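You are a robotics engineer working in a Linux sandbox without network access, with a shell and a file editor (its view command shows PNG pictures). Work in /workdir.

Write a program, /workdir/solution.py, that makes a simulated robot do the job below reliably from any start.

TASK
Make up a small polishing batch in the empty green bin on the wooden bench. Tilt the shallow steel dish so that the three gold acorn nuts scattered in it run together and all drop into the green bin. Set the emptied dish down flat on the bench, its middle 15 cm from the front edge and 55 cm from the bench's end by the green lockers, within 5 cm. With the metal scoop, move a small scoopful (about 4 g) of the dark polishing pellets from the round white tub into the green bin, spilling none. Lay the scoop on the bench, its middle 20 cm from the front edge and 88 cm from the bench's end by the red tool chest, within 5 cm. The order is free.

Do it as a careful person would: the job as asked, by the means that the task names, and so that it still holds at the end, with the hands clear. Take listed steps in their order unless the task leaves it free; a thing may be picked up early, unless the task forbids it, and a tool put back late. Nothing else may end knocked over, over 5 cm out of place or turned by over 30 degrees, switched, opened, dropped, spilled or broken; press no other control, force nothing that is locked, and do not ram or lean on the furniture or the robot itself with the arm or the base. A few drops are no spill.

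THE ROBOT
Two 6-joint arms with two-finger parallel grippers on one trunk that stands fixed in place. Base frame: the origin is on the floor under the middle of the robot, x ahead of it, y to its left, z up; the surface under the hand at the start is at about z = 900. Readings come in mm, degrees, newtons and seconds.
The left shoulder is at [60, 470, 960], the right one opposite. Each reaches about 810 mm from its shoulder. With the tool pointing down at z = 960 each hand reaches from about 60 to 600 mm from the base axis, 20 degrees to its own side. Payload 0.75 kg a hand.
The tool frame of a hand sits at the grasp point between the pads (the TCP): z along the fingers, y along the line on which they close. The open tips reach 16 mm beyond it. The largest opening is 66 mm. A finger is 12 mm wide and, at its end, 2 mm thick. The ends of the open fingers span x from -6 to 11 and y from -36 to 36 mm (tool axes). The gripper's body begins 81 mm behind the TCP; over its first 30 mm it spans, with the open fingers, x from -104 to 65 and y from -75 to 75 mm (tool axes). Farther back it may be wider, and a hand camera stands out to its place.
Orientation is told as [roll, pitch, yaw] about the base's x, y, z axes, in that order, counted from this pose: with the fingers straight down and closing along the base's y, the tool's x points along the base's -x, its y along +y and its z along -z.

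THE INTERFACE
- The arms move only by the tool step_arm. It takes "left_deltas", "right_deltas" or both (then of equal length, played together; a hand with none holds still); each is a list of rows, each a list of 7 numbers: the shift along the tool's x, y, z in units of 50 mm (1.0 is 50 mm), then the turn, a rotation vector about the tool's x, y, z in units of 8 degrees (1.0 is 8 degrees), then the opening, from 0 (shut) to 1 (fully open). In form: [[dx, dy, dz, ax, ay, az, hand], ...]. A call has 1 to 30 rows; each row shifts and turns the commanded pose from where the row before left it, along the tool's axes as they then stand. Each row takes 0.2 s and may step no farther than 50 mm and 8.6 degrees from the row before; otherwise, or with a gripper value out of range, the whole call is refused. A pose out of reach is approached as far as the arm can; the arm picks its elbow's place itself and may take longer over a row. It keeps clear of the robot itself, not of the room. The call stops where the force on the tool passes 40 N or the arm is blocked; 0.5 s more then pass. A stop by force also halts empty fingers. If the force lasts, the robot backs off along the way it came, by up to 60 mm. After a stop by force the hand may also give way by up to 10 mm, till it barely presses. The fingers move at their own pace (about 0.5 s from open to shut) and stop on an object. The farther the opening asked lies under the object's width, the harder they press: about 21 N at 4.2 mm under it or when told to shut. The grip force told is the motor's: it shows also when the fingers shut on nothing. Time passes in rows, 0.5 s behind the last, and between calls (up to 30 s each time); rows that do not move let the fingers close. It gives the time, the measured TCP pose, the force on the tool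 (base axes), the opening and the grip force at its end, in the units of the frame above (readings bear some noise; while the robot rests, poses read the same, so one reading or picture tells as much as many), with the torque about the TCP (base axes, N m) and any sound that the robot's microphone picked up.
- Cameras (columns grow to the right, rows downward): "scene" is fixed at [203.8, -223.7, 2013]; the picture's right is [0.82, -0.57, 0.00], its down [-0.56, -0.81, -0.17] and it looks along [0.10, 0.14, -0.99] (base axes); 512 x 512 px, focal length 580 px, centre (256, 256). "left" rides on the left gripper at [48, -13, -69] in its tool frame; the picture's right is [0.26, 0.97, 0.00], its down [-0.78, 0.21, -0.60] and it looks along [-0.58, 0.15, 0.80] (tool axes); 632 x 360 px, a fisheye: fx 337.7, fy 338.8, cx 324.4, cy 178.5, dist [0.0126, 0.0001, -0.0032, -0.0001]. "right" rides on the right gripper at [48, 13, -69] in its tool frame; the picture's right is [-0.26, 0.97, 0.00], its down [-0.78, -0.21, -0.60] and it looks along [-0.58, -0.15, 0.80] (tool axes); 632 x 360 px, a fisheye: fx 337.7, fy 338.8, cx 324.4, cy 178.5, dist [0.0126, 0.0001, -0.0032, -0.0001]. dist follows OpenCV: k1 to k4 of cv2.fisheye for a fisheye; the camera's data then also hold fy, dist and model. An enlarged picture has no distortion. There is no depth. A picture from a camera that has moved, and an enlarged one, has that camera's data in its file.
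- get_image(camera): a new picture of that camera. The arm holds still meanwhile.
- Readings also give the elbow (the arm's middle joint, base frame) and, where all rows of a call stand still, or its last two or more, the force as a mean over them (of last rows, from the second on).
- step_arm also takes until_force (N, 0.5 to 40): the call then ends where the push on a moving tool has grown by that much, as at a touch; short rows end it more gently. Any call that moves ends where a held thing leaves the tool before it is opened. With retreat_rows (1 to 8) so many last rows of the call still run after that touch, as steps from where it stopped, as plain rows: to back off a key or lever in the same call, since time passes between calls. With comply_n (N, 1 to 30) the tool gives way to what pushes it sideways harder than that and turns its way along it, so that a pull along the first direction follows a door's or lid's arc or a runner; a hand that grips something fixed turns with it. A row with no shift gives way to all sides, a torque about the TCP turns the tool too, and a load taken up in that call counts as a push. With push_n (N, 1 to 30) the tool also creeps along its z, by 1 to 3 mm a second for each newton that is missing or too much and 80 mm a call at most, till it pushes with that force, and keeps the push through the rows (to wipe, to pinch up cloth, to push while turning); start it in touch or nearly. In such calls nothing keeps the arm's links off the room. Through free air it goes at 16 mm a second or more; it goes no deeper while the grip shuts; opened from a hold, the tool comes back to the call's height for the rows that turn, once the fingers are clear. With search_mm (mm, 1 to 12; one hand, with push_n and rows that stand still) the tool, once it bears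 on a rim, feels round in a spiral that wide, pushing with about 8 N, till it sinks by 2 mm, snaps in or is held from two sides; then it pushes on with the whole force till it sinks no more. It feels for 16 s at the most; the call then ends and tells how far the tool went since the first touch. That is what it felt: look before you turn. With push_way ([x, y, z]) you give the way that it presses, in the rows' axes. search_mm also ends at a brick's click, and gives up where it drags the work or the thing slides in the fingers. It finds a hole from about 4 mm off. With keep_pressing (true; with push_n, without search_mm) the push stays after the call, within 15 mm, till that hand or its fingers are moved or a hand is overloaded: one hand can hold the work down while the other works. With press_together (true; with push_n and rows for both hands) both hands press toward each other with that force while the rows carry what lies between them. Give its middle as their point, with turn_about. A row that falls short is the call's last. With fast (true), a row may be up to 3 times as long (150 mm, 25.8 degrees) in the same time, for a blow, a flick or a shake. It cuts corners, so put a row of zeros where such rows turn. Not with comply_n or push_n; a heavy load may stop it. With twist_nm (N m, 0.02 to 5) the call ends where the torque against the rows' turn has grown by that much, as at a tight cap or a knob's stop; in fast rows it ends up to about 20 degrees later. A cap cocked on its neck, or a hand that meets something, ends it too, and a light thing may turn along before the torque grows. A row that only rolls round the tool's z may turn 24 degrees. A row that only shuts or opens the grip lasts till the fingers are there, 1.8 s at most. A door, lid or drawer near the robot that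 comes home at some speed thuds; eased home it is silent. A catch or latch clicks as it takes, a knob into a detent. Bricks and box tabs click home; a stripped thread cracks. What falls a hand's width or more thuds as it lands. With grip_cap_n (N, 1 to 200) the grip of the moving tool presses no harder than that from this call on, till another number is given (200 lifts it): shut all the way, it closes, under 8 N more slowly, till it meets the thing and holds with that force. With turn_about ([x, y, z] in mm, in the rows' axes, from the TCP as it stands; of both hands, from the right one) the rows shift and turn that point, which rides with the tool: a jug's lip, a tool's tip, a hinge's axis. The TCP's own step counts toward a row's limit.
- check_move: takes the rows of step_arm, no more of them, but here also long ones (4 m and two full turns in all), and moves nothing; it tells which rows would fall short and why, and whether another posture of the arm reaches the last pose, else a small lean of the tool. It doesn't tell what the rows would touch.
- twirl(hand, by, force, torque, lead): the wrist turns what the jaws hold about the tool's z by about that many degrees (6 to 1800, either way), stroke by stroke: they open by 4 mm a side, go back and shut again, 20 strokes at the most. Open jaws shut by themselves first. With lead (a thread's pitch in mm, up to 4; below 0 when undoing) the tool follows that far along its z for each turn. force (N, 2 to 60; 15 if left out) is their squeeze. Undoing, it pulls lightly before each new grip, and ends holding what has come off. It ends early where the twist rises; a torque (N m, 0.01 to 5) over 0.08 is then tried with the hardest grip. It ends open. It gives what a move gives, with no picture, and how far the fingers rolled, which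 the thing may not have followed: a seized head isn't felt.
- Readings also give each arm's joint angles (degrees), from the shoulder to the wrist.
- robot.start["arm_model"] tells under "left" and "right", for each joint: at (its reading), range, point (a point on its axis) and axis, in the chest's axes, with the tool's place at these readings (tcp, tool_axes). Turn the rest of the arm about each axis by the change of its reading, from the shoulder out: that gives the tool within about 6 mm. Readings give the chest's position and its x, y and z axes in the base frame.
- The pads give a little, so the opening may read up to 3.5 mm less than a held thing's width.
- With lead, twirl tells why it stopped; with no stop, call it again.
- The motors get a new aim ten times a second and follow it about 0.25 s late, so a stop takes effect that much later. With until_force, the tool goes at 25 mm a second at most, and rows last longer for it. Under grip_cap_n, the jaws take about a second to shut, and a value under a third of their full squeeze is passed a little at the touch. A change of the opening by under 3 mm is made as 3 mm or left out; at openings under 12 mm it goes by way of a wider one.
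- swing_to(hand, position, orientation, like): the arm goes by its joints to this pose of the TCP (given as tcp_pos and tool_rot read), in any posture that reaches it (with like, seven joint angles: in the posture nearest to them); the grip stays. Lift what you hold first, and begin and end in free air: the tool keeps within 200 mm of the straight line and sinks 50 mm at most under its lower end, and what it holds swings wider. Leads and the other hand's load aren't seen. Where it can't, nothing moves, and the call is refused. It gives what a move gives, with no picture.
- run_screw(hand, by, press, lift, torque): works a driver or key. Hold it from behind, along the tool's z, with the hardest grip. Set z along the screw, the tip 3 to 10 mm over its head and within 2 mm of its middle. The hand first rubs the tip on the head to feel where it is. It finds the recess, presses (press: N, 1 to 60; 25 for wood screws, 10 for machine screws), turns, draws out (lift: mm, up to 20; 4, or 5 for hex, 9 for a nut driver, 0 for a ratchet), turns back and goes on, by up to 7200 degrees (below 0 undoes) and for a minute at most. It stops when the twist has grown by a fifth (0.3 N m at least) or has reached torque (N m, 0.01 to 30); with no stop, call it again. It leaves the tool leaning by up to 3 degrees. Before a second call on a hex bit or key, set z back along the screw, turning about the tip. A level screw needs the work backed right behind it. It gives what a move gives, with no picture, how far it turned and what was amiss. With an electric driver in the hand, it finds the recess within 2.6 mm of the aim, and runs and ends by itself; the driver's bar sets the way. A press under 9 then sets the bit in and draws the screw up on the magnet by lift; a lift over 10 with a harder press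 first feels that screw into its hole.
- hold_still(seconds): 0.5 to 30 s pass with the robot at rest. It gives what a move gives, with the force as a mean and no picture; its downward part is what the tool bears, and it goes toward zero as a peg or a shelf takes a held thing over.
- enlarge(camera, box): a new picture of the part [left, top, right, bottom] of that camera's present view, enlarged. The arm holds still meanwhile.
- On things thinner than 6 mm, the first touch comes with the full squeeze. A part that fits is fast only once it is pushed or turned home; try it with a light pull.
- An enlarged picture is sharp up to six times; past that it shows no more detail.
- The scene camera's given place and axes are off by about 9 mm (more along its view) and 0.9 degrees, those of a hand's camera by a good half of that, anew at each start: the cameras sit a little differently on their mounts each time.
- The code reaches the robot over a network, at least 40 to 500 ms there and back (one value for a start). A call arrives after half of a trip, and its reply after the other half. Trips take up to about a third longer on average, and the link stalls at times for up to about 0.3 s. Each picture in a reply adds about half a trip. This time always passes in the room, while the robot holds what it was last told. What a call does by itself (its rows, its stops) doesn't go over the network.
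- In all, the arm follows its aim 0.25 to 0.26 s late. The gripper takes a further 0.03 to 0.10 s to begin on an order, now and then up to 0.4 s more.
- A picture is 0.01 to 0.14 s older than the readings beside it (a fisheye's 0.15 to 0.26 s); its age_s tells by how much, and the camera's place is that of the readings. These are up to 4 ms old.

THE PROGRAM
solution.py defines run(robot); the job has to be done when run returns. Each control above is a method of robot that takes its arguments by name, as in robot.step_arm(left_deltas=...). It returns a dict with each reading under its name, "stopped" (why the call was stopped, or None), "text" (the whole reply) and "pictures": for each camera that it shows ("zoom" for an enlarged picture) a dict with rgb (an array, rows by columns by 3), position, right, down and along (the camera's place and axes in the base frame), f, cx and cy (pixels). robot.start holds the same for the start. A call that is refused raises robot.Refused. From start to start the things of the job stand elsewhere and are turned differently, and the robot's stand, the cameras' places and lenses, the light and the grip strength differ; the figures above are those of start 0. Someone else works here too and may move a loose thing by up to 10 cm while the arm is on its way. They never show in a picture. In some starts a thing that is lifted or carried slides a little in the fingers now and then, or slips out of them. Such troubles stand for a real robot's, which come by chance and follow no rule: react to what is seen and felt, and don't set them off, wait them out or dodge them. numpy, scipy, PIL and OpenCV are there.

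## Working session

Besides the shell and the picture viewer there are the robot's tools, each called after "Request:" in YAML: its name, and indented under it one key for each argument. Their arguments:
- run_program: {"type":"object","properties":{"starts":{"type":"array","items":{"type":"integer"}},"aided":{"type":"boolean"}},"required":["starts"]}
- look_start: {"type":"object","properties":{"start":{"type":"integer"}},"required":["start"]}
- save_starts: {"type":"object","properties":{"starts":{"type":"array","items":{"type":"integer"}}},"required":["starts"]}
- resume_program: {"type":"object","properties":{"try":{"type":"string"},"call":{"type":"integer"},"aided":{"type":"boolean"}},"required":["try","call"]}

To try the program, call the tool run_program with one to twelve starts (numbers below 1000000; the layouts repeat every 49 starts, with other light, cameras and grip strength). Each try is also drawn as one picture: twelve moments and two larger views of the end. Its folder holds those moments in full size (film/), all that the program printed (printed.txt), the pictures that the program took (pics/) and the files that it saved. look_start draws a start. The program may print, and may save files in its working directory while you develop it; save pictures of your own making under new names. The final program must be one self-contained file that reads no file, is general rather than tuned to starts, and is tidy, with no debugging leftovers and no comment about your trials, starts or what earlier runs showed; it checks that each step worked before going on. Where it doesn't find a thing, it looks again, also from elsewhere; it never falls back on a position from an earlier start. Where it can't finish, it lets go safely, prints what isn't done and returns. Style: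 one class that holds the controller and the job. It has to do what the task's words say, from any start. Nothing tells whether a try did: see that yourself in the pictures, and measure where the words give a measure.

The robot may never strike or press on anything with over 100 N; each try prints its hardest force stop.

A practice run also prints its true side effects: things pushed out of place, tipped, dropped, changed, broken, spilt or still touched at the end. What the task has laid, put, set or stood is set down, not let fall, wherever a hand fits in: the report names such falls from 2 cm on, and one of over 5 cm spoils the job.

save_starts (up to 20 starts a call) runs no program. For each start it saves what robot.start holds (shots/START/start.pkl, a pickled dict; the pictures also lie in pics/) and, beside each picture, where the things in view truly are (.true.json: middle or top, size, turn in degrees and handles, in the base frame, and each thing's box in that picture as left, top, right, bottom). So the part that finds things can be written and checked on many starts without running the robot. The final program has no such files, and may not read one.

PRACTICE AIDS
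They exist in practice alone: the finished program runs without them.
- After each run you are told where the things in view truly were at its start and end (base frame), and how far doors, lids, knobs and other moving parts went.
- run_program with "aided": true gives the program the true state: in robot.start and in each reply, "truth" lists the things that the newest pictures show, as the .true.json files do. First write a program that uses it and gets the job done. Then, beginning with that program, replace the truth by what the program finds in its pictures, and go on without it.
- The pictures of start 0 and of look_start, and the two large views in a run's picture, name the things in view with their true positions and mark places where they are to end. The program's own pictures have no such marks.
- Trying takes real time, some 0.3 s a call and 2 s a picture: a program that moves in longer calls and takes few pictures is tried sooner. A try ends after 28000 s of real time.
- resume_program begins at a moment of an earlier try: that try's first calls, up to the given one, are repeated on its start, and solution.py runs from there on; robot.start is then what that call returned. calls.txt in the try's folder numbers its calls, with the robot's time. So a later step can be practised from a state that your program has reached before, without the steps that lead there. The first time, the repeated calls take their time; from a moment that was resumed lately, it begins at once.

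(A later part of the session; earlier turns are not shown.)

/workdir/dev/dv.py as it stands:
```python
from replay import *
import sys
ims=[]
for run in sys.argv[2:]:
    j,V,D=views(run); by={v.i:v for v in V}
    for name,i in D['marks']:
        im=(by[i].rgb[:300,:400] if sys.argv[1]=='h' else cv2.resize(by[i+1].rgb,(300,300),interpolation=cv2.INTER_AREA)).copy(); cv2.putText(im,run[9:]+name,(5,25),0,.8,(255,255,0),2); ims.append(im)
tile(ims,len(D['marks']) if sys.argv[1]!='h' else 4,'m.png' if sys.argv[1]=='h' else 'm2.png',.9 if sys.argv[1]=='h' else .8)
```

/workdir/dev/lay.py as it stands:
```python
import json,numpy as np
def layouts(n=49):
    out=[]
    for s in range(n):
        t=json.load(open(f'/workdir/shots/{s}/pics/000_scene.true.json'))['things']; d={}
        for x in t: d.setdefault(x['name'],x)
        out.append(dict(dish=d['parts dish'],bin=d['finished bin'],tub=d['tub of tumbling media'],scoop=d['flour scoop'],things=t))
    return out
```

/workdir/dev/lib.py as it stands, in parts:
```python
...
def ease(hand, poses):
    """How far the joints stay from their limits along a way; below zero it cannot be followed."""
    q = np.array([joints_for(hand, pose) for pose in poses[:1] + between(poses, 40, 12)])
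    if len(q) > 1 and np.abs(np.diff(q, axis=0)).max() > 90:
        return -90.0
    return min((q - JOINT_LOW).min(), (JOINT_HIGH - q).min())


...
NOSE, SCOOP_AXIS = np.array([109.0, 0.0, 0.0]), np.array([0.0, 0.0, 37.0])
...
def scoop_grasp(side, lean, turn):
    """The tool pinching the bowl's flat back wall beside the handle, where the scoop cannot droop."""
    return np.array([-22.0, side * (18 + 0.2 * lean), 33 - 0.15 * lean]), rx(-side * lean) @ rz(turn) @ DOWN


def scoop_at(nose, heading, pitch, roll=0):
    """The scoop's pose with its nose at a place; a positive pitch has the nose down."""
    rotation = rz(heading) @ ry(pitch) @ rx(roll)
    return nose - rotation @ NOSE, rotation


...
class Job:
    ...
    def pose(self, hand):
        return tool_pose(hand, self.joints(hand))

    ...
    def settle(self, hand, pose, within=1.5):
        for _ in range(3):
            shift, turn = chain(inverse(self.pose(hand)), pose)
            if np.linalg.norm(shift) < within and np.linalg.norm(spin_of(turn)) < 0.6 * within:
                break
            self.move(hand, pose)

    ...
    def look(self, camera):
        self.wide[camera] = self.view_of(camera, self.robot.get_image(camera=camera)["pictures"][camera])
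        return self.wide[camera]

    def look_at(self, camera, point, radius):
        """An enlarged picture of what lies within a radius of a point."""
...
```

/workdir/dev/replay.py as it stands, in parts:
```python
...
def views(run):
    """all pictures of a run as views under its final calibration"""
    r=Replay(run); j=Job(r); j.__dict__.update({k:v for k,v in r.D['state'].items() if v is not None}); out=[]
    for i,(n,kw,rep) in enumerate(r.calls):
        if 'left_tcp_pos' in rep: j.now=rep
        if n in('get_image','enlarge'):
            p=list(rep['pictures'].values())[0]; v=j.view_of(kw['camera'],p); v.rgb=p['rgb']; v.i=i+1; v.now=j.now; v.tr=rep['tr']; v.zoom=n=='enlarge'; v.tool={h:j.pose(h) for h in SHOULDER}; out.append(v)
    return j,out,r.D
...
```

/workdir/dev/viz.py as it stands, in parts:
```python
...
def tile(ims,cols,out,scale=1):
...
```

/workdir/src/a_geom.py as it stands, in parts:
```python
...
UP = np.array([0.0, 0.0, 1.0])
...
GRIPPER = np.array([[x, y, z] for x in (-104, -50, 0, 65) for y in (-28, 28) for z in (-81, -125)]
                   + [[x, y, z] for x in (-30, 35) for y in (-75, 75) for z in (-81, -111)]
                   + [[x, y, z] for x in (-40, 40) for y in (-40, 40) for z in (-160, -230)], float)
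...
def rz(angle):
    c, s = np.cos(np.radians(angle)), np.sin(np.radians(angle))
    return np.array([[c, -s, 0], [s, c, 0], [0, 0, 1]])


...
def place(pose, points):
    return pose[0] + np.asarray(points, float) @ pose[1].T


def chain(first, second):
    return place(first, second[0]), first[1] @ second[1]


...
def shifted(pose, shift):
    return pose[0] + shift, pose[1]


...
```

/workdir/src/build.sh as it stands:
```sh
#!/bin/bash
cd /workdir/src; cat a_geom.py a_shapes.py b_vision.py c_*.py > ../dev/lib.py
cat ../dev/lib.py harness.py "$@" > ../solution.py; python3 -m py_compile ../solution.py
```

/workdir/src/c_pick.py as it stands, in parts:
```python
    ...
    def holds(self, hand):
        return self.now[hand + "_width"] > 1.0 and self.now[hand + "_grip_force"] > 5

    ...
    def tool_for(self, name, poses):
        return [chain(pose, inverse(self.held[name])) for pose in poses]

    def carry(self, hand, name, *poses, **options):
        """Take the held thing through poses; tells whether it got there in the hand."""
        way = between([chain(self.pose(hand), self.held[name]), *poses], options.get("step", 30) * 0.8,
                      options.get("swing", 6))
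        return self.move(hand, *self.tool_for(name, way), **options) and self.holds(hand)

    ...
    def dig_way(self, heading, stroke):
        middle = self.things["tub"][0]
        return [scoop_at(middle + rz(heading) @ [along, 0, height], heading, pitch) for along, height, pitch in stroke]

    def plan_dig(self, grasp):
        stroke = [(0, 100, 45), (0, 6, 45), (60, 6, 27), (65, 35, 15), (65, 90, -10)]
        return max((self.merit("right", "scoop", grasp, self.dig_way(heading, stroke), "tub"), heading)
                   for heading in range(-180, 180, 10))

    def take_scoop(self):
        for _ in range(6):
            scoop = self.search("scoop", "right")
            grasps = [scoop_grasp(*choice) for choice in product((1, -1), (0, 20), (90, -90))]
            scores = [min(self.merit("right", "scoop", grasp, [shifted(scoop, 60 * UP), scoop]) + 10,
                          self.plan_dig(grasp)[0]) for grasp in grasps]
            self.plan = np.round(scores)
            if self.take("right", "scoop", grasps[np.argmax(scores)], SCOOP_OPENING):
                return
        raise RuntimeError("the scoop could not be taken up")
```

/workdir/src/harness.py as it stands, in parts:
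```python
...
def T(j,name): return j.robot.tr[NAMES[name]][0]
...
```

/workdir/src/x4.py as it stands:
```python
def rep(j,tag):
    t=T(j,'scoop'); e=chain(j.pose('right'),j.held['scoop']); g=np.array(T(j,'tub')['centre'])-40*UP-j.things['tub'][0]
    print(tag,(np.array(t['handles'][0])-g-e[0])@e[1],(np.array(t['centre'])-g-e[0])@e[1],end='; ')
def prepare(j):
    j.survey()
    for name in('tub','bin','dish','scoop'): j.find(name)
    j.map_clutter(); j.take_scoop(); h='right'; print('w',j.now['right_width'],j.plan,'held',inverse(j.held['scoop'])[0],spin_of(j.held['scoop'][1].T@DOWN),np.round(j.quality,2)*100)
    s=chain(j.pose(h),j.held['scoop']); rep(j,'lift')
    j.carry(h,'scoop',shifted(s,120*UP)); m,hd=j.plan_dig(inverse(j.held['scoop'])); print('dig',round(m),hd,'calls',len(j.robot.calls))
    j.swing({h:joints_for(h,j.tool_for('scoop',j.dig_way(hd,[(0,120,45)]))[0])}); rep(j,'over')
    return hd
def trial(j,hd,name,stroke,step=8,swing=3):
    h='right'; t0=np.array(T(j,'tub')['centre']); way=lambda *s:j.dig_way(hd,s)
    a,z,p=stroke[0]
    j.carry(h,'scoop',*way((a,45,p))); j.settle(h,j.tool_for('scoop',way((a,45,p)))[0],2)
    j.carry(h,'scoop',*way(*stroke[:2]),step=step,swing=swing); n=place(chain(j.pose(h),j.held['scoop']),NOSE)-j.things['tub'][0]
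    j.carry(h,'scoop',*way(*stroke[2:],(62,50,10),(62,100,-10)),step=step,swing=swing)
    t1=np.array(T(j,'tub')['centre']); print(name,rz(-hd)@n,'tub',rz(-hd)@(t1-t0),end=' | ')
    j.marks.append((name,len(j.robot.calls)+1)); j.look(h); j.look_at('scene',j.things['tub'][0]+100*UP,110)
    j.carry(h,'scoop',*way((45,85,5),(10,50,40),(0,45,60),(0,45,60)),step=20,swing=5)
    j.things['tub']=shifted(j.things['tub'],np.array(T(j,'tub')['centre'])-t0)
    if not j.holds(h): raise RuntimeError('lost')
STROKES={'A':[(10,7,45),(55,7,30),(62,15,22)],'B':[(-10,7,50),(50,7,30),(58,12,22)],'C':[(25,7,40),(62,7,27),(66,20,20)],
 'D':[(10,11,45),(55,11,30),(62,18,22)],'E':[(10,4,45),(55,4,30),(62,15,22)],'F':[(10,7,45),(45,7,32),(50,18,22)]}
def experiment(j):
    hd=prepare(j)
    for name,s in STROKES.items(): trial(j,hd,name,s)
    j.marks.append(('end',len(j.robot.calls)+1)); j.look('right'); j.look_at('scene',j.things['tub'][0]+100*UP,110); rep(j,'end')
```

Request:
run_program:
  starts: [32,14]
  aided: true

```text
start 32: the program ran to its end; ended at 157 s after 104 calls; force stops 0; side effects: media scoop is still touched; picture: runs/019_start32/film.png
truly, at the start (base frame, mm): parts dish middle [370.0, 200.0, 912.0], turned 0.0 degrees; finished bin middle [370.0, 30.0, 930.0], turned 90.0 degrees; tarnished acorn nut middle [340.0, 220.0, 919.0], turned 0.0 degrees; tarnished acorn nut middle [370.0, 175.0, 919.0], turned 0.0 degrees; tarnished acorn nut middle [400.0, 220.0, 919.0], turned 0.0 degrees; flour scoop middle [390.0, -374.0, 921.0], turned 5.0 degrees; tub of tumbling media middle [390.0, -144.0, 940.0], turned 92.0 degrees; idle screw middle [549.0, -350.0, 970.0], turned to 0.0 degrees (shut 0.0, open 180.0); carburettor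 top middle [600.0, -350.0, 1025.0], turned -90.0 degrees; new spark plug middle [590.0, 460.0, 944.0], turned 0.0 degrees; used spark plug middle [590.0, 420.0, 944.0], turned 0.0 degrees; horn fuse middle [600.0, -514.0, 937.0], turned -90.0 degrees; sooty spark plug middle [590.0, 380.0, 944.0], turned 0.0 degrees; choke knob middle [628.0, -388.0, 998.0], slid to -0.0 (shut 0.0, open 15.0); lamp fuse middle [600.0, -560.0, 937.0], turned -90.0 degrees; spark plug rack middle [590.0, 400.0, 912.0], turned -90.0 degrees
truly, at the end (base frame, mm): parts dish middle [370.0, 200.0, 912.0], turned 0.0 degrees; finished bin middle [370.0, 30.0, 930.0], turned 90.0 degrees; tarnished acorn nut middle [340.0, 220.0, 919.0], turned 0.0 degrees; tarnished acorn nut middle [370.0, 175.0, 919.0], turned 0.0 degrees; tarnished acorn nut middle [400.0, 220.0, 919.0], turned 0.0 degrees; flour scoop middle [420.0, -159.0, 1046.0], turned -30.0 degrees; tub of tumbling media middle [391.0, -139.0, 940.0], turned 94.0 degrees; fitted spark plug middle [600.0, -65.0, 1001.0], turned -90.0 degrees; cylinder head middle [588.0, -100.0, 947.0], turned -90.0 degrees; idle screw middle [549.0, -350.0, 970.0], turned to 0.0 degrees (shut 0.0, open 180.0); carburettor top middle [600.0, -350.0, 1025.0], turned -90.0 degrees; carburettor middle [606.0, -350.0, 957.0], turned -90.0 degrees; choke knob middle [628.0, -388.0, 998.0], slid to -0.0 (shut 0.0, open 15.0); voltage dial middle [752.0, -115.0, 960.0], turned to 0.0 degrees (shut 0.0, open 180.0); fuse drawer middle [390.0, 44.0, 767.0], slid to 0.0 (shut 0.0, open 304.0); flat lamp battery middle [590.0, 130.0, 911.0], turned -90.0 degrees
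truly, parts that move: idle screw turns from 0 (shut) to 180 (open) degrees: 0 at the start, 0 to 0 on the way, 0 at the end; choke knob slides from 0 (shut) to 15 (open) mm: -0 at the start, -0 to -0 on the way, -0 at the end; remote button slides from 0 (shut) to 5 (open) mm: -0 at the start, -0 to -0 on the way, -0 at the end; bearing drawer slides from 0 (shut) to 304 (open) mm: 0 at the start, 0 to 0 on the way, 0 at the end; voltage dial turns from 0 (shut) to 180 (open) degrees: 0 at the start, 0 to 0 on the way, 0 at the end; supply switch turns from 0 (shut) to 50 (open) degrees: -0 at the start, -0 to -0 on the way, -0 at the end; fuse drawer slides from 0 (shut) to 304 (open) mm: 0 at the start, 0 to 0 on the way, 0 at the end
w 1.9 [14. 27.  6. 25. 22. 20.  8.  9.] held [-22.5  14.7  34.1] [  5.3   5.2 -90.2] [84. 20.]
lift [-63.3  -0.7  23.5] [ 2.  -0.1 20. ]; dig 20 150 calls 53
over [-66.5   0.8  24.4] [-1.1  1.9 20.6]; A [49.2 -2.3 16.3] tub [ 3.6 -0.2  0. ] | B [45.6 -5.3 15.5] tub [8.4 1.4 0. ] | C [58.  -3.3 15.5] tub [11.2  0.7  0. ] | D [51.3 -2.3 15.3] tub [7.6 0.9 0. ] | E [51.1 -6.6 13.3] tub [11.2  0.7  0. ] | F [40.6 -4.2 11. ] tub [0. 0. 0.] | end [-66.    0.1  24.3] [-0.9  1.8 20.8];

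start 14: the program ran to its end; ended at 162 s after 106 calls; force stops 0; side effects: media scoop is still touched; picture: runs/019_start14/film.png
truly, at the start (base frame, mm): parts dish middle [470.0, 150.0, 912.0], turned 0.0 degrees; finished bin middle [454.0, -27.0, 930.0], turned 84.0 degrees; tarnished acorn nut middle [440.0, 170.0, 919.0], turned 0.0 degrees; tarnished acorn nut middle [470.0, 125.0, 919.0], turned 0.0 degrees; tarnished acorn nut middle [500.0, 170.0, 919.0], turned 0.0 degrees; main bench top top [730.0, -250.0, 900.0], turned -90.0 degrees; flour scoop middle [544.0, -456.0, 921.0], turned -55.0 degrees; tub of tumbling media middle [428.0, -210.0, 940.0], turned -2.0 degrees; relay drawer middle [490.0, 483.0, 767.0], slid to 0.0 (shut 0.0, open 304.0); hex bolt middle [630.0, 650.0, 924.0], turned 17.0 degrees
truly, at the end (base frame, mm): parts dish middle [470.0, 150.0, 912.0], turned 0.0 degrees; finished bin middle [454.0, -27.0, 930.0], turned 84.0 degrees; tarnished acorn nut middle [440.0, 170.0, 919.0], turned 0.0 degrees; tarnished acorn nut middle [470.0, 125.0, 919.0], turned 0.0 degrees; tarnished acorn nut middle [500.0, 170.0, 919.0], turned 0.0 degrees; main bench top top [730.0, -250.0, 900.0], turned -90.0 degrees; flour scoop middle [416.0, -149.0, 1042.0], turned 111.0 degrees; tub of tumbling media middle [425.0, -181.0, 940.0], turned -9.0 degrees; fitted spark plug middle [700.0, -115.0, 1001.0], turned -90.0 degrees; cylinder head middle [688.0, -150.0, 947.0], turned -90.0 degrees; idle screw middle [649.0, -400.0, 970.0], turned to 0.0 degrees (shut 0.0, open 180.0); carburettor top middle [700.0, -400.0, 1025.0], turned -90.0 degrees; flat lamp battery middle [690.0, 80.0, 911.0], turned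 -90.0 degrees; carburettor middle [706.0, -400.0, 957.0], turned -90.0 degrees; choke knob middle [728.0, -438.0, 998.0], slid to -0.0 (shut 0.0, open 15.0); flat lamp battery middle [690.0, 170.0, 911.0], turned -90.0 degrees
truly, parts that move: relay drawer slides from 0 (shut) to 304 (open) mm: 0 at the start, 0 to 0 on the way, 0 at the end; idle screw turns from 0 (shut) to 180 (open) degrees: 0 at the start, 0 to 0 on the way, 0 at the end; bearing drawer slides from 0 (shut) to 304 (open) mm: 0 at the start, 0 to 0 on the way, 0 at the end; choke knob slides from 0 (shut) to 15 (open) mm: -0 at the start, -0 to -0 on the way, -0 at the end; supply switch turns from 0 (shut) to 50 (open) degrees: -0 at the start, -0 to -0 on the way, -0 at the end
w 1.7 [14. 11. 14. 14.  5. -6. -6. -6.] held [-22.6  19.3  32.3] [ 0.1  0.1 90.9] [75.  0.]
lift [-65.6  -6.8  24.7] [-0.5 -3.1 20. ]; dig 22 -70 calls 55
over [-67.7   1.4  23.2] [-2.2  4.1 19.9]; A [50.4  2.9 13.2] tub [ 3.2 -0.1  0. ] | B [46.8  3.1 14.4] tub [ 3.2 -0.1  0. ] | C [57.7  3.6 10.8] tub [11.1  1.3  0. ] | D [50.5  1.2 13.8] tub [10.4 -0.6  0. ] | E [51.3  4.1 10.2] tub [10.1 -1.5  0. ] | F [43.9  0.8 13.4] tub [0. 0. 0.] | end [-66.7   0.4  19.6] [-1.3  3.2 15. ];
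```

```bash
cd /workdir/dev; python3 dv.py h 019_start32 019_start14; python3 dv.py s 019_start32 019_start14
```

```text
(no output)
```

View /workdir/dev/m.png

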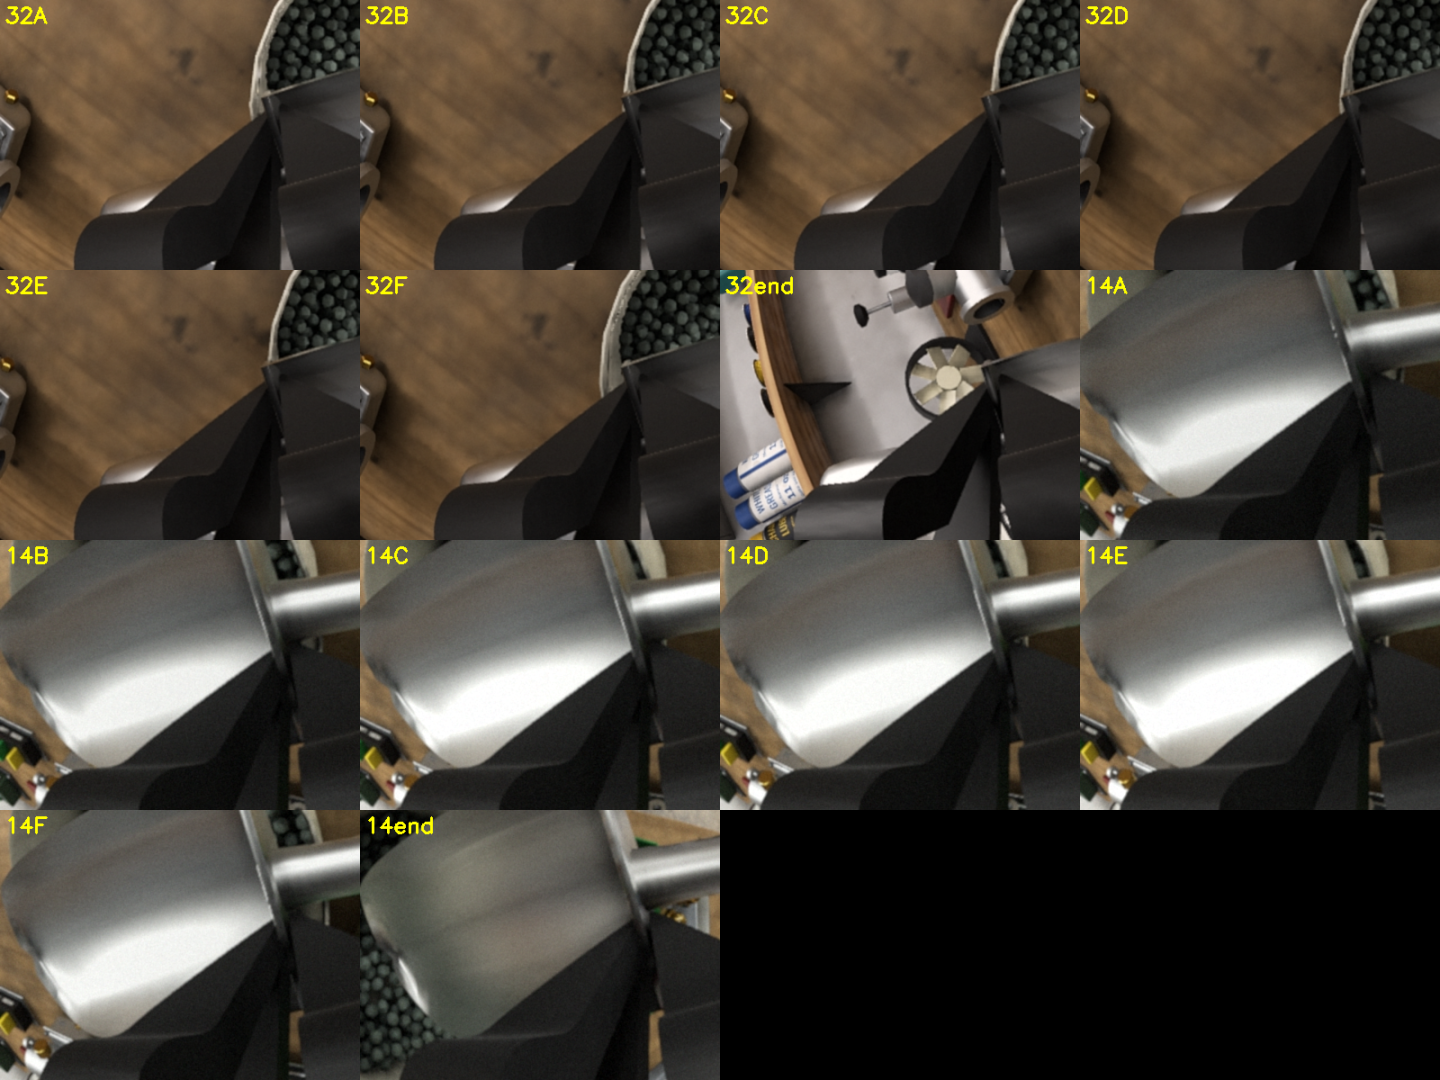

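View /workdir/dev/m2.png

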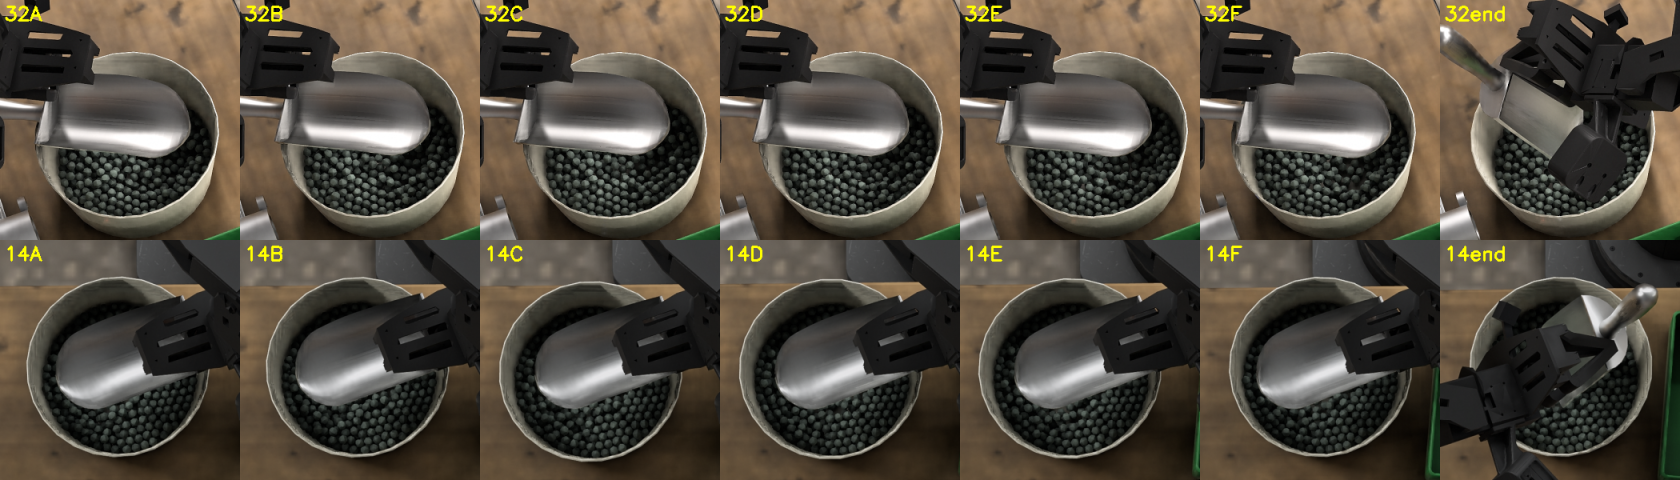

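```bash
cd /workdir/src; python3 - <<'EOF'
p='c_pick.py'; s=open(p).read()
s=s.replace("stroke = [(0, 100, 45), (0, 6, 45), (60, 6, 27), (65, 35, 15), (65, 90, -10)]","stroke = [(-20, 100, 60), (-30, 6, 75), (50, 6, 70), (60, 10, 27), (62, 50, 10), (62, 100, -10)]")
s=s.replace("grasps = [scoop_grasp(*choice) for choice in product((1, -1), (0, 20), (90, -90))]","grasps = [scoop_grasp(side, 0, 90 * side) for side in (1, -1)]")
open(p,'w').write(s)
p='a_geom.py'; s=open(p).read()
s=s.replace("for y in (-75, 75) for z","for y in (-55, 55) for z")
open(p,'w').write(s)
s=open('x4.py').read()
a=s.index('def trial'); 
s=s[:a]+'''def trial(j,hd,name,stroke,step=8,swing=3):
    h='right'; t0=np.array(T(j,'tub')['centre']); way=lambda *s:j.dig_way(hd,s); print(name,end=' ')
    a,z,p=stroke[0][0]
    j.carry(h,'scoop',*way((a,45,p))); j.settle(h,j.tool_for('scoop',way((a,45,p)))[0],2)
    for part in stroke:
        j.carry(h,'scoop',*way(*part),step=step,swing=swing); e=chain(j.pose(h),j.held['scoop']); n=place(e,NOSE)-j.things['tub'][0]
        print((rz(-hd)@n).round().astype(int),round(-np.degrees(np.arcsin(e[1][2,0]))),'tub',round((rz(-hd)@(np.array(T(j,'tub')['centre'])-t0))[0]),end=' ')
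    j.carry(h,'scoop',*way((62,50,10),(62,85,0)),step=step,swing=swing); print()
    j.marks.append((name,len(j.robot.calls)+1)); j.look(h); j.look_at('scene',j.things['tub'][0]+100*UP,110)
    j.carry(h,'scoop',*way((45,85,5),(10,50,40),(0,45,80),(0,45,80)),step=20,swing=5)
    j.things['tub']=shifted(j.things['tub'],np.array(T(j,'tub')['centre'])-t0)
    if not j.holds(h): raise RuntimeError('lost')
STROKES={'A':[[(-30,4,78)],[(45,4,78)],[(52,6,55),(55,12,27)]],
 'B':[[(-30,4,78)],[(20,4,78),(45,4,55)],[(55,8,27)]],
 'C':[[(-30,4,70)],[(58,4,70)],[(62,10,50),(64,20,25)]],
 'D':[[(-30,1,78)],[(35,2,78)],[(45,3,55),(52,10,30),(55,20,22)]],
 'E':[[(-10,8,78)],[(55,8,78)],[(62,14,50),(64,22,25)]]}
def experiment(j):
    hd=prepare(j)
    for name,s in STROKES.items(): trial(j,hd,name,s)
    j.marks.append(('end',len(j.robot.calls)+1)); j.look('right'); j.look_at('scene',j.things['tub'][0]+100*UP,110); rep(j,'end')
'''
open('x4.py','w').write(s)
EOF
./build.sh x4.py; sed -i 's/rgb\[:300,:400\] if/rgb if/; s/else 4,/else 3,/; s/,.9 if sys/,.7 if sys/' ../dev/dv.py
```

```text
(no output)
```

Request:
run_program:
  starts: [32,14]
  aided: true

```text
start 32: the program ran to its end; ended at 195 s after 124 calls; force stops 0; side effects: media scoop is still touched; picture: runs/020_start32/film.png
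truly, at the start (base frame, mm): parts dish middle [370.0, 200.0, 912.0], turned 0.0 degrees; finished bin middle [370.0, 30.0, 930.0], turned 90.0 degrees; tarnished acorn nut middle [340.0, 220.0, 919.0], turned 0.0 degrees; tarnished acorn nut middle [370.0, 175.0, 919.0], turned 0.0 degrees; tarnished acorn nut middle [400.0, 220.0, 919.0], turned 0.0 degrees; flour scoop middle [390.0, -374.0, 921.0], turned 5.0 degrees; tub of tumbling media middle [390.0, -144.0, 940.0], turned 92.0 degrees; idle screw middle [549.0, -350.0, 970.0], turned to 0.0 degrees (shut 0.0, open 180.0); carburettor top middle [600.0, -350.0, 1025.0], turned -90.0 degrees; new spark plug middle [590.0, 460.0, 944.0], turned 0.0 degrees; used spark plug middle [590.0, 420.0, 944.0], turned 0.0 degrees; horn fuse middle [600.0, -514.0, 937.0], turned -90.0 degrees; sooty spark plug middle [590.0, 380.0, 944.0], turned 0.0 degrees; choke knob middle [628.0, -388.0, 998.0], slid to -0.0 (shut 0.0, open 15.0); lamp fuse middle [600.0, -560.0, 937.0], turned -90.0 degrees; spark plug rack middle [590.0, 400.0, 912.0], turned -90.0 degrees
truly, at the end (base frame, mm): parts dish middle [370.0, 200.0, 912.0], turned 0.0 degrees; finished bin middle [370.0, 30.0, 930.0], turned 90.0 degrees; tarnished acorn nut middle [340.0, 220.0, 919.0], turned 0.0 degrees; tarnished acorn nut middle [370.0, 175.0, 919.0], turned 0.0 degrees; tarnished acorn nut middle [400.0, 220.0, 919.0], turned 0.0 degrees; flour scoop middle [375.0, -146.0, 1059.0], turned -69.0 degrees; tub of tumbling media middle [373.0, -122.0, 940.0], turned 97.0 degrees; fitted spark plug middle [600.0, -65.0, 1001.0], turned -90.0 degrees; cylinder head middle [588.0, -100.0, 947.0], turned -90.0 degrees; idle screw middle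 [549.0, -350.0, 970.0], turned to 0.0 degrees (shut 0.0, open 180.0); carburettor top middle [600.0, -350.0, 1025.0], turned -90.0 degrees; carburettor middle [606.0, -350.0, 957.0], turned -90.0 degrees; choke knob middle [628.0, -388.0, 998.0], slid to -0.0 (shut 0.0, open 15.0); fuse drawer middle [390.0, 44.0, 767.0], slid to 0.0 (shut 0.0, open 304.0); flat lamp battery middle [590.0, 130.0, 911.0], turned -90.0 degrees; voltage dial middle [752.0, -115.0, 960.0], turned to 0.0 degrees (shut 0.0, open 180.0)
truly, parts that move: idle screw turns from 0 (shut) to 180 (open) degrees: 0 at the start, 0 to 0 on the way, 0 at the end; choke knob slides from 0 (shut) to 15 (open) mm: -0 at the start, -0 to -0 on the way, -0 at the end; remote button slides from 0 (shut) to 5 (open) mm: -0 at the start, -0 to -0 on the way, -0 at the end; relay drawer slides from 0 (shut) to 304 (open) mm: 0 at the start, 0 to 0 on the way, 0 at the end; bearing drawer slides from 0 (shut) to 304 (open) mm: 0 at the start, 0 to 0 on the way, 0 at the end; voltage dial turns from 0 (shut) to 180 (open) degrees: 0 at the start, 0 to 0 on the way, 0 at the end; fuse drawer slides from 0 (shut) to 304 (open) mm: 0 at the start, 0 to 0 on the way, 0 at the end
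w 1.9 [-3. -6.] held [-21.9  22.7  24.8] [-6.5  6.6 90.2] [71.  0.]
lift [-64.3   1.9  21.2] [ 1.3  3.3 16.9]; dig 0 110 calls 69
over [-65.8   3.9  20.4] [-0.7  5.7 16.3]; A [-28  -4   7] 78 tub 0 [16 -1  7] 78 tub 0 [57  1  5] 27 tub 9 
B [-31  -5   8] 77 tub 0 [12  0  6] 78 tub 0 [61  0  4] 27 tub 16 
C [-30  -2   7] 70 tub 0 [41 -2  7] 71 tub 0 [67  3  9] 25 tub 16 
D [-29  -3   9] 77 tub 0 [ 2 -1  7] 78 tub 0 [59  0 17] 22 tub 7 
E [-12  -1   7] 78 tub 0 [-1  1  7] 78 tub 0 [64 -1 14] 25 tub 14 
end [-66.1   2.5  20.9] [-1.2  5.7 17. ];

start 14: the program ran to its end; ended at 175 s after 108 calls; force stops 0; side effects: none; picture: runs/020_start14/film.png
truly, at the start (base frame, mm): parts dish middle [470.0, 150.0, 912.0], turned 0.0 degrees; finished bin middle [454.0, -27.0, 930.0], turned 84.0 degrees; tarnished acorn nut middle [440.0, 170.0, 919.0], turned 0.0 degrees; tarnished acorn nut middle [470.0, 125.0, 919.0], turned 0.0 degrees; tarnished acorn nut middle [500.0, 170.0, 919.0], turned 0.0 degrees; main bench top top [730.0, -250.0, 900.0], turned -90.0 degrees; flour scoop middle [544.0, -456.0, 921.0], turned -55.0 degrees; tub of tumbling media middle [428.0, -210.0, 940.0], turned -2.0 degrees; relay drawer middle [490.0, 483.0, 767.0], slid to 0.0 (shut 0.0, open 304.0); hex bolt middle [630.0, 650.0, 924.0], turned 17.0 degrees
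truly, at the end (base frame, mm): parts dish middle [470.0, 150.0, 912.0], turned 0.0 degrees; finished bin middle [454.0, -27.0, 930.0], turned 84.0 degrees; tarnished acorn nut middle [440.0, 170.0, 919.0], turned 0.0 degrees; tarnished acorn nut middle [470.0, 125.0, 919.0], turned 0.0 degrees; tarnished acorn nut middle [500.0, 170.0, 919.0], turned 0.0 degrees; main bench top top [730.0, -250.0, 900.0], turned -90.0 degrees; flour scoop middle [438.0, -137.0, 970.0], turned 100.0 degrees; tub of tumbling media middle [439.0, -181.0, 940.0], turned 1.0 degrees; fitted spark plug middle [700.0, -115.0, 1001.0], turned -90.0 degrees; cylinder head middle [688.0, -150.0, 947.0], turned -90.0 degrees; idle screw middle [649.0, -400.0, 970.0], turned to 0.0 degrees (shut 0.0, open 180.0); carburettor top middle [700.0, -400.0, 1025.0], turned -90.0 degrees; carburettor middle [706.0, -400.0, 957.0], turned -90.0 degrees; choke knob middle [728.0, -438.0, 998.0], slid to -0.0 (shut 0.0, open 15.0); flat lamp battery middle [690.0, 80.0, 911.0], turned -90.0 degrees; voltage dial middle [852.0, -165.0, 960.0], turned to 0.0 degrees (shut 0.0, open 180.0)
truly, parts that move: relay drawer slides from 0 (shut) to 304 (open) mm: 0 at the start, 0 to 0 on the way, 0 at the end; idle screw turns from 0 (shut) to 180 (open) degrees: 0 at the start, 0 to 0 on the way, 0 at the end; bearing drawer slides from 0 (shut) to 304 (open) mm: 0 at the start, 0 to 0 on the way, 0 at the end; choke knob slides from 0 (shut) to 15 (open) mm: -0 at the start, -0 to -0 on the way, -0 at the end; voltage dial turns from 0 (shut) to 180 (open) degrees: 0 at the start, 0 to 0 on the way, 0 at the end
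w 1.7 [14. -6.] held [-22.4  18.6  34.9] [-1.1  1.2 90.5] [75.  0.]
lift [-65.5  -6.1  25.2] [-0.3 -3.3 21.4]; dig 19 -80 calls 57
over [-67.3   0.9  24.1] [-1.5  3.2 20. ]; A [-33   1   9] 79 tub 0 [42  0  6] 78 tub 0 [60 -1  8] 26 tub 2 
B [-30   1  10] 78 tub 0 [38  2  9] 56 tub 0 [63  1 11] 26 tub 12 
C [-31   1  11] 71 tub 0 [54 -1  9] 71 tub 0 [69  2 20] 24 tub 19 
D [-33   2   8] 79 tub 0 [32 -2  5] 78 tub 0 [60  2 23] 21 tub 4 
E [-12   0  11] 78 tub 0 [54  0 10] 78 tub 0 [65  0 22] 24 tub 0 STOP 105 stopped in row 6 (right hand): the held thing left the tool; the commanded pose is now the

Traceback (most recent call last):
  File "solution.py", line 784, in run
    try: experiment(j)
         ~~~~~~~~~~^^^
  File "solution.py", line 817, in experiment
    for name,s in STROKES.items(): trial(j,hd,name,s)
                                   ~~~~~^^^^^^^^^^^^^
  File "solution.py", line 809, in trial
    if not j.holds(h): raise RuntimeError('lost')
                       ^^^^^^^^^^^^^^^^^^^^^^^^^^
RuntimeError: lost
```

```bash
cd /workdir/dev; python3 dv.py h 020_start32 020_start14; tail -12 ../runs/020_start14/calls.txt | cut -c1-200
```

```text
97 151.9 s step_arm
98 152.0 s get_image
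99 152.2 s enlarge
100 157.1 s step_arm
101 158.0 s step_arm
102 159.8 s step_arm
103 162.7 s step_arm
104 167.1 s step_arm
105 169.2 s step_arm
106 169.3 s get_image
107 169.5 s enlarge
108 174.5 s step_arm
```

View /workdir/dev/m.png

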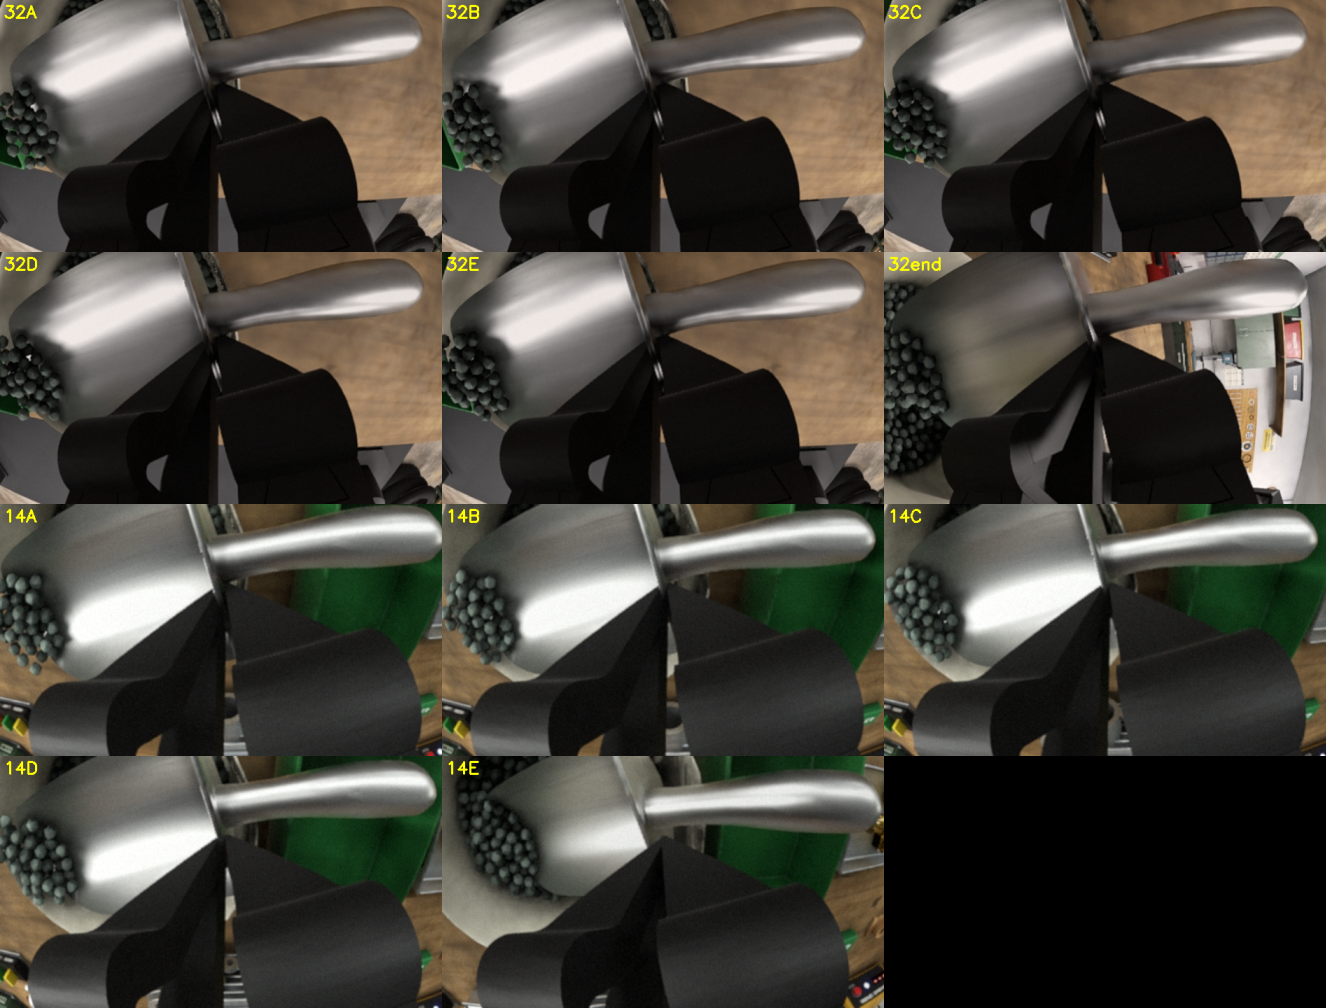

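View /workdir/runs/020_start32/film.png

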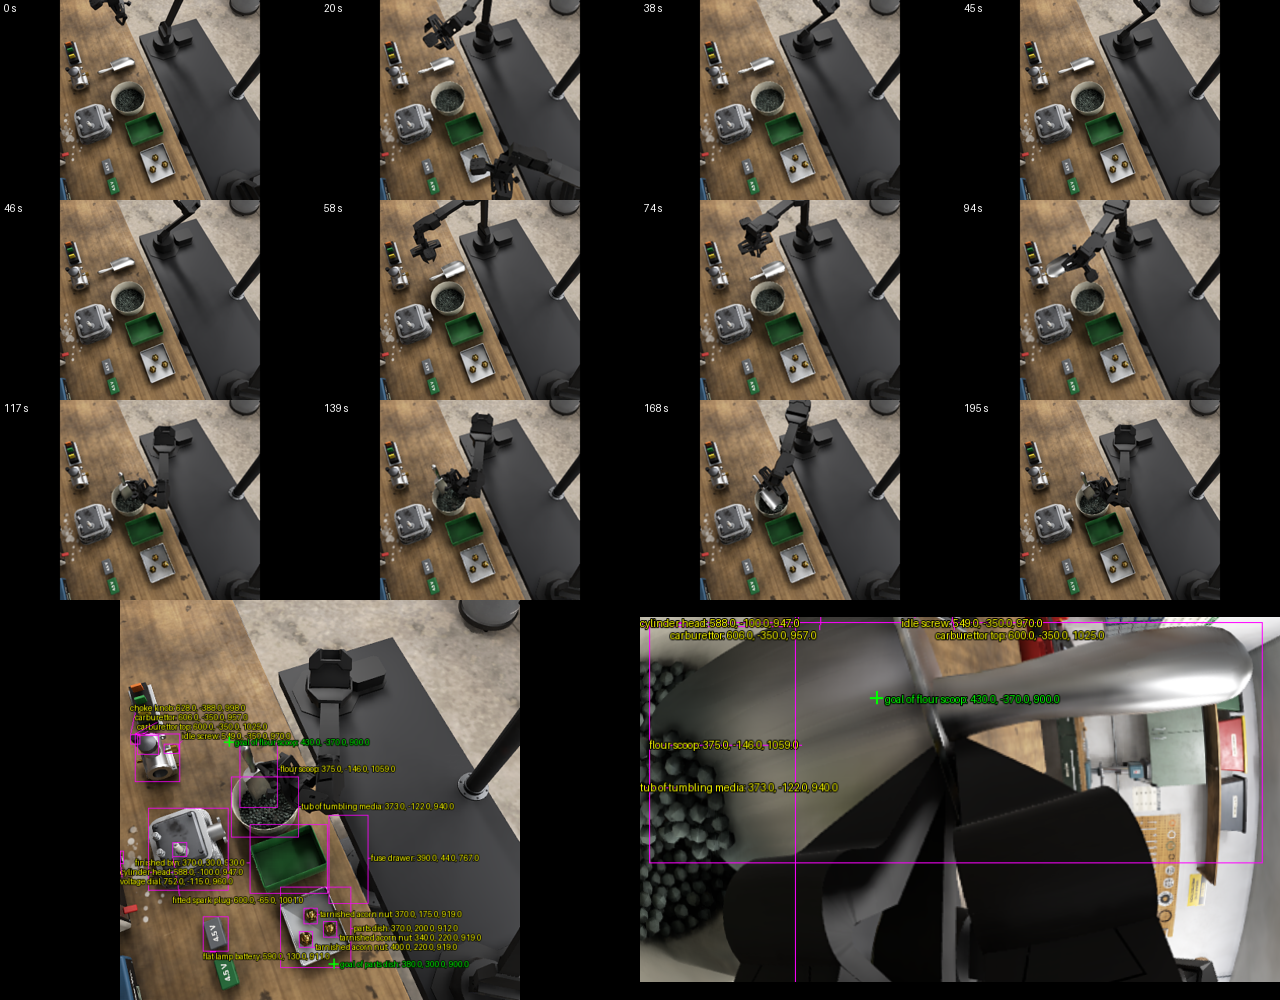

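```bash
cd /workdir/dev; cat > r18.py <<'EOF'
from replay import *
import sys
for run in sys.argv[1:]:
    j,V,D=views(run); last=None; out=[]
    for i,(name,kw,rep) in enumerate(D['calls']):
        if name!='step_arm' or 'flour scoop' not in rep['tr'] or not 0<=rep['right_width']<5: continue
        j.now=rep; t=rep['tr']['flour scoop'][0]; e=chain(j.pose('right'),j.held['scoop']); x=(np.array(t['handles'][0])-e[0])@e[1]
        out.append(f"{i+1}:{x.round().astype(int)}w{rep['right_width']}F{rep['right_grip_force']:.0f}p{-np.degrees(np.arcsin(e[1][2,0])):.0f}")
    print(run,' '.join(out))
EOF
python3 r18.py 020_start14 019_start14
cat > p3.py <<'EOF'
from lib import *
from lay import layouts
L=layouts(); H=np.arange(-180,180,15)
def tools(ps,g): return [chain(p,g) for p in ps]
for name,seq in dict(dig=[(-20,100,60),(-30,6,75),(30,6,75),(40,10,40),(30,90,40)],dig0=[(-20,100,60),(-30,6,75),(30,6,75),(40,10,40),(60,60,20),(62,100,-20)],meter=[(0,60,40),(0,60,100)]).items():
    for side in(1,-1):
        E=np.array([[ease('right',tools([scoop_at(np.array([*l['tub']['centre'][:2],900])+rz(h)@[a,0,z],h,p) for a,z,p in seq],scoop_grasp(side,0,90*side))) for h in H] for l in L[::2]])
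        print(name,side,{int(h):(int(e),int(m)) for h,e,m in zip(H,E.min(0),np.median(E,0)) if m>3},'worst best',E.max(1).min().round())
EOF
python3 p3.py
```

```text
020_start14 53:[-68 -14  24]w1.7F32p-0 54:[-68 -13  24]w1.7F33p-0 57:[-68 -14  24]w1.7F33p0 58:[-68   9  23]w1.7F33p45 59:[-67   8  21]w1.7F33p78 60:[-66   8  22]w1.7F33p78 61:[-66   8  21]w1.7F34p79 62:[-67   9  22]w2.0F33p78 63:[-69   8  23]w1.7F33p26 64:[-70   7  24]w1.7F33p-0 67:[-67   9  15]w1.7F33p80 68:[-66   8  15]w2.0F32p78 69:[-66   8  16]w2.0F33p78 70:[-66   8  16]w2.0F33p78 71:[-65   8  15]w2.0F33p78 72:[-66   8  16]w1.7F33p78 73:[-67  12  12]w1.7F33p56 74:[-69  11  13]w2.0F33p26 75:[-70  11  17]w2.0F33p-1 78:[-67  11  12]w1.7F33p80 79:[-66  12   9]w1.7F33p70 80:[-66  11   9]w2.0F33p70 81:[-66  12   9]w2.0F33p70 82:[-67  12   9]w2.0F33p70 83:[-67  11   9]w1.7F32p71 84:[-68  12  18]w2.4F33p71 85:[-69  10  13]w2.0F33p24 86:[-70  11  16]w2.0F33p-0 89:[-66  11  10]w1.7F33p80 90:[-66  11  10]w2.0F33p78 91:[-66  11  11]w2.0F33p78 92:[-65  11  10]w2.0F33p78 93:[-66  10  10]w2.0F32p77 94:[-66  10  10]w1.7F33p79 95:[-67  12  14]w2.0F33p78 96:[-70  10  17]w2.0F33p21 97:[-70   9  18]w2.0F33p-0 100:[-67  10  12]w2.0F33p80 101:[-66  10  12]w2.0F33p78 102:[-67  10   9]w1.7F33p78 103:[-67  11  16]w1.7F34p78 104:[-70  10  14]w1.7F33p24 105:[-63  11  21]w0.0F26p10 108:[ 40  16 -92]w0.0F26p81
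019_start14 51:[-68 -14  24]w1.7F32p0 52:[-68 -14  23]w1.7F33p-1 55:[-67 -14  23]w1.7F33p-0 56:[-67   9  23]w1.7F33p44 57:[-67   9  24]w1.7F33p45 58:[-67   9  24]w1.7F33p45 59:[-68   9  24]w1.7F33p30 60:[-69   9  26]w1.7F33p-10 63:[-66   9  23]w1.7F33p60 64:[-66   9  22]w1.7F33p50 65:[-66   9  23]w1.7F32p50 66:[-67   9  23]w1.7F33p50 67:[-67   8  22]w1.7F32p50 68:[-68   8  23]w1.7F33p30 69:[-69   8  25]w1.7F33p-10 72:[-67   9  22]w1.7F33p60 73:[-67   9  22]w1.7F33p40 74:[-67   9  22]w1.7F33p40 75:[-67   9  22]w1.7F33p40 76:[-67   9  23]w1.7F33p40 77:[-68   9  23]w1.7F33p27 78:[-69   8  24]w1.7F33p-10 81:[-67   9  22]w1.7F33p60 82:[-68   8  22]w1.7F33p45 83:[-67   8  22]w1.7F33p45 84:[-67   8  23]w1.7F33p45 85:[-68   8  21]w1.7F33p30 86:[-69   8  23]w1.7F33p-10 89:[-67   9  21]w1.7F33p60 90:[-68   8  20]w1.7F34p45 91:[-67   8  21]w1.7F34p45 92:[-68   8  21]w1.7F33p31 93:[-69   8  23]w1.7F33p-11 96:[-67   9  21]w1.7F33p60 97:[-67   8  20]w1.7F33p45 98:[-67   8  21]w1.7F33p45 99:[-67   8  21]w1.7F33p45 100:[-68   8  21]w1.7F33p32 101:[-69   7  22]w1.7F33p-10 104:[-67   8  20]w1.7F33p60
dig 1 {-120: (2, 15), -105: (21, 33), -90: (12, 43), -75: (1, 37), -60: (1, 24), -45: (0, 8)} worst best 30.0
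dig -1 {-180: (22, 40), -165: (15, 24), -150: (-3, 6), 135: (1, 14), 150: (1, 28), 165: (1, 42)} worst best 24.0
dig0 1 {-60: (1, 16), -45: (0, 9)} worst best 2.0
dig0 -1 {135: (1, 14)} worst best 2.0
meter 1 {-120: (3, 17), -105: (23, 33), -90: (9, 35), -75: (1, 24), -60: (1, 13)} worst best 25.0
meter -1 {-180: (18, 36), -165: (17, 25), -150: (-2, 7), 135: (-2, 7), 150: (1, 18), 165: (1, 29)} worst best 26.0
```

```bash
cd /workdir/src; python3 - <<'EOF'
p='c_pick.py'; s=open(p).read()
s=s.replace("stroke = [(-20, 100, 60), (-30, 6, 75), (50, 6, 70), (60, 10, 27), (62, 50, 10), (62, 100, -10)]","stroke = [(-20, 100, 60), (-30, 6, 75), (30, 6, 75), (40, 10, 40), (30, 90, 40), (0, 60, 100)]")
open(p,'w').write(s)
s=open('x4.py').read()
a=s.index('def trial'); 
s=s[:a]+'''def snap(j,name):
    h='right'; e=chain(j.pose(h),j.held['scoop']); n=place(e,[100,0,10]); j.marks.append((name,len(j.robot.calls)+1)); j.look_at(h,n,45); j.look_at('scene',n,90)
def dig(j,hd,stroke,step=8,swing=3):
    h='right'; t0=np.array(T(j,'tub')['centre']); way=lambda *s:j.dig_way(hd,s)
    a,z,p=stroke[0][0]
    j.carry(h,'scoop',*way((a,45,p))); j.settle(h,j.tool_for('scoop',way((a,45,p)))[0],2)
    for part in stroke:
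        j.carry(h,'scoop',*way(*part),step=step,swing=swing); e=chain(j.pose(h),j.held['scoop']); n=place(e,NOSE)-j.things['tub'][0]
        print((rz(-hd)@n).round().astype(int),round(-np.degrees(np.arcsin(e[1][2,0]))),'tub',round((rz(-hd)@(np.array(T(j,'tub')['centre'])-t0))[0]),end=' ')
    j.things['tub']=shifted(j.things['tub'],np.array(T(j,'tub')['centre'])-t0); rep(j,''); print()
def experiment(j):
    hd=prepare(j); h='right'; way=lambda *s:j.dig_way(hd,s)
    dig(j,hd,[[(-30,5,78)],[(30,5,78)],[(36,6,55),(38,14,40),(20,75,40)]]); snap(j,'40')
    for p in(55,70,80,90,100,110):
        j.carry(h,'scoop',*way((10,70,p)),swing=3); j.carry(h,'scoop',*way((15,80,40)),swing=4); snap(j,str(p))
    dig(j,hd,[[(-20,9,78)],[(10,9,78)],[(15,10,55),(18,18,45),(20,75,40)]]); snap(j,'short')
''' 
open('x5.py','w').write(s)
EOF
./build.sh x5.py; cat > ../dev/dv.py <<'EOF'
from replay import *
import sys
ims=[]
for run in sys.argv[1:]:
    j,V,D=views(run); by={v.i:v for v in V}
    for k in(0,1):
      for name,i in D['marks']:
        im=by[i+k].rgb; im=cv2.resize(im[:,:360] if k==0 else im,(230,230),interpolation=cv2.INTER_AREA).copy(); cv2.putText(im,run[9:]+' '+name,(5,20),0,.6,(255,255,0),2); ims.append(im)
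tile(ims,len(D['marks']),'m.png')
EOF
```

```text
(no output)
```

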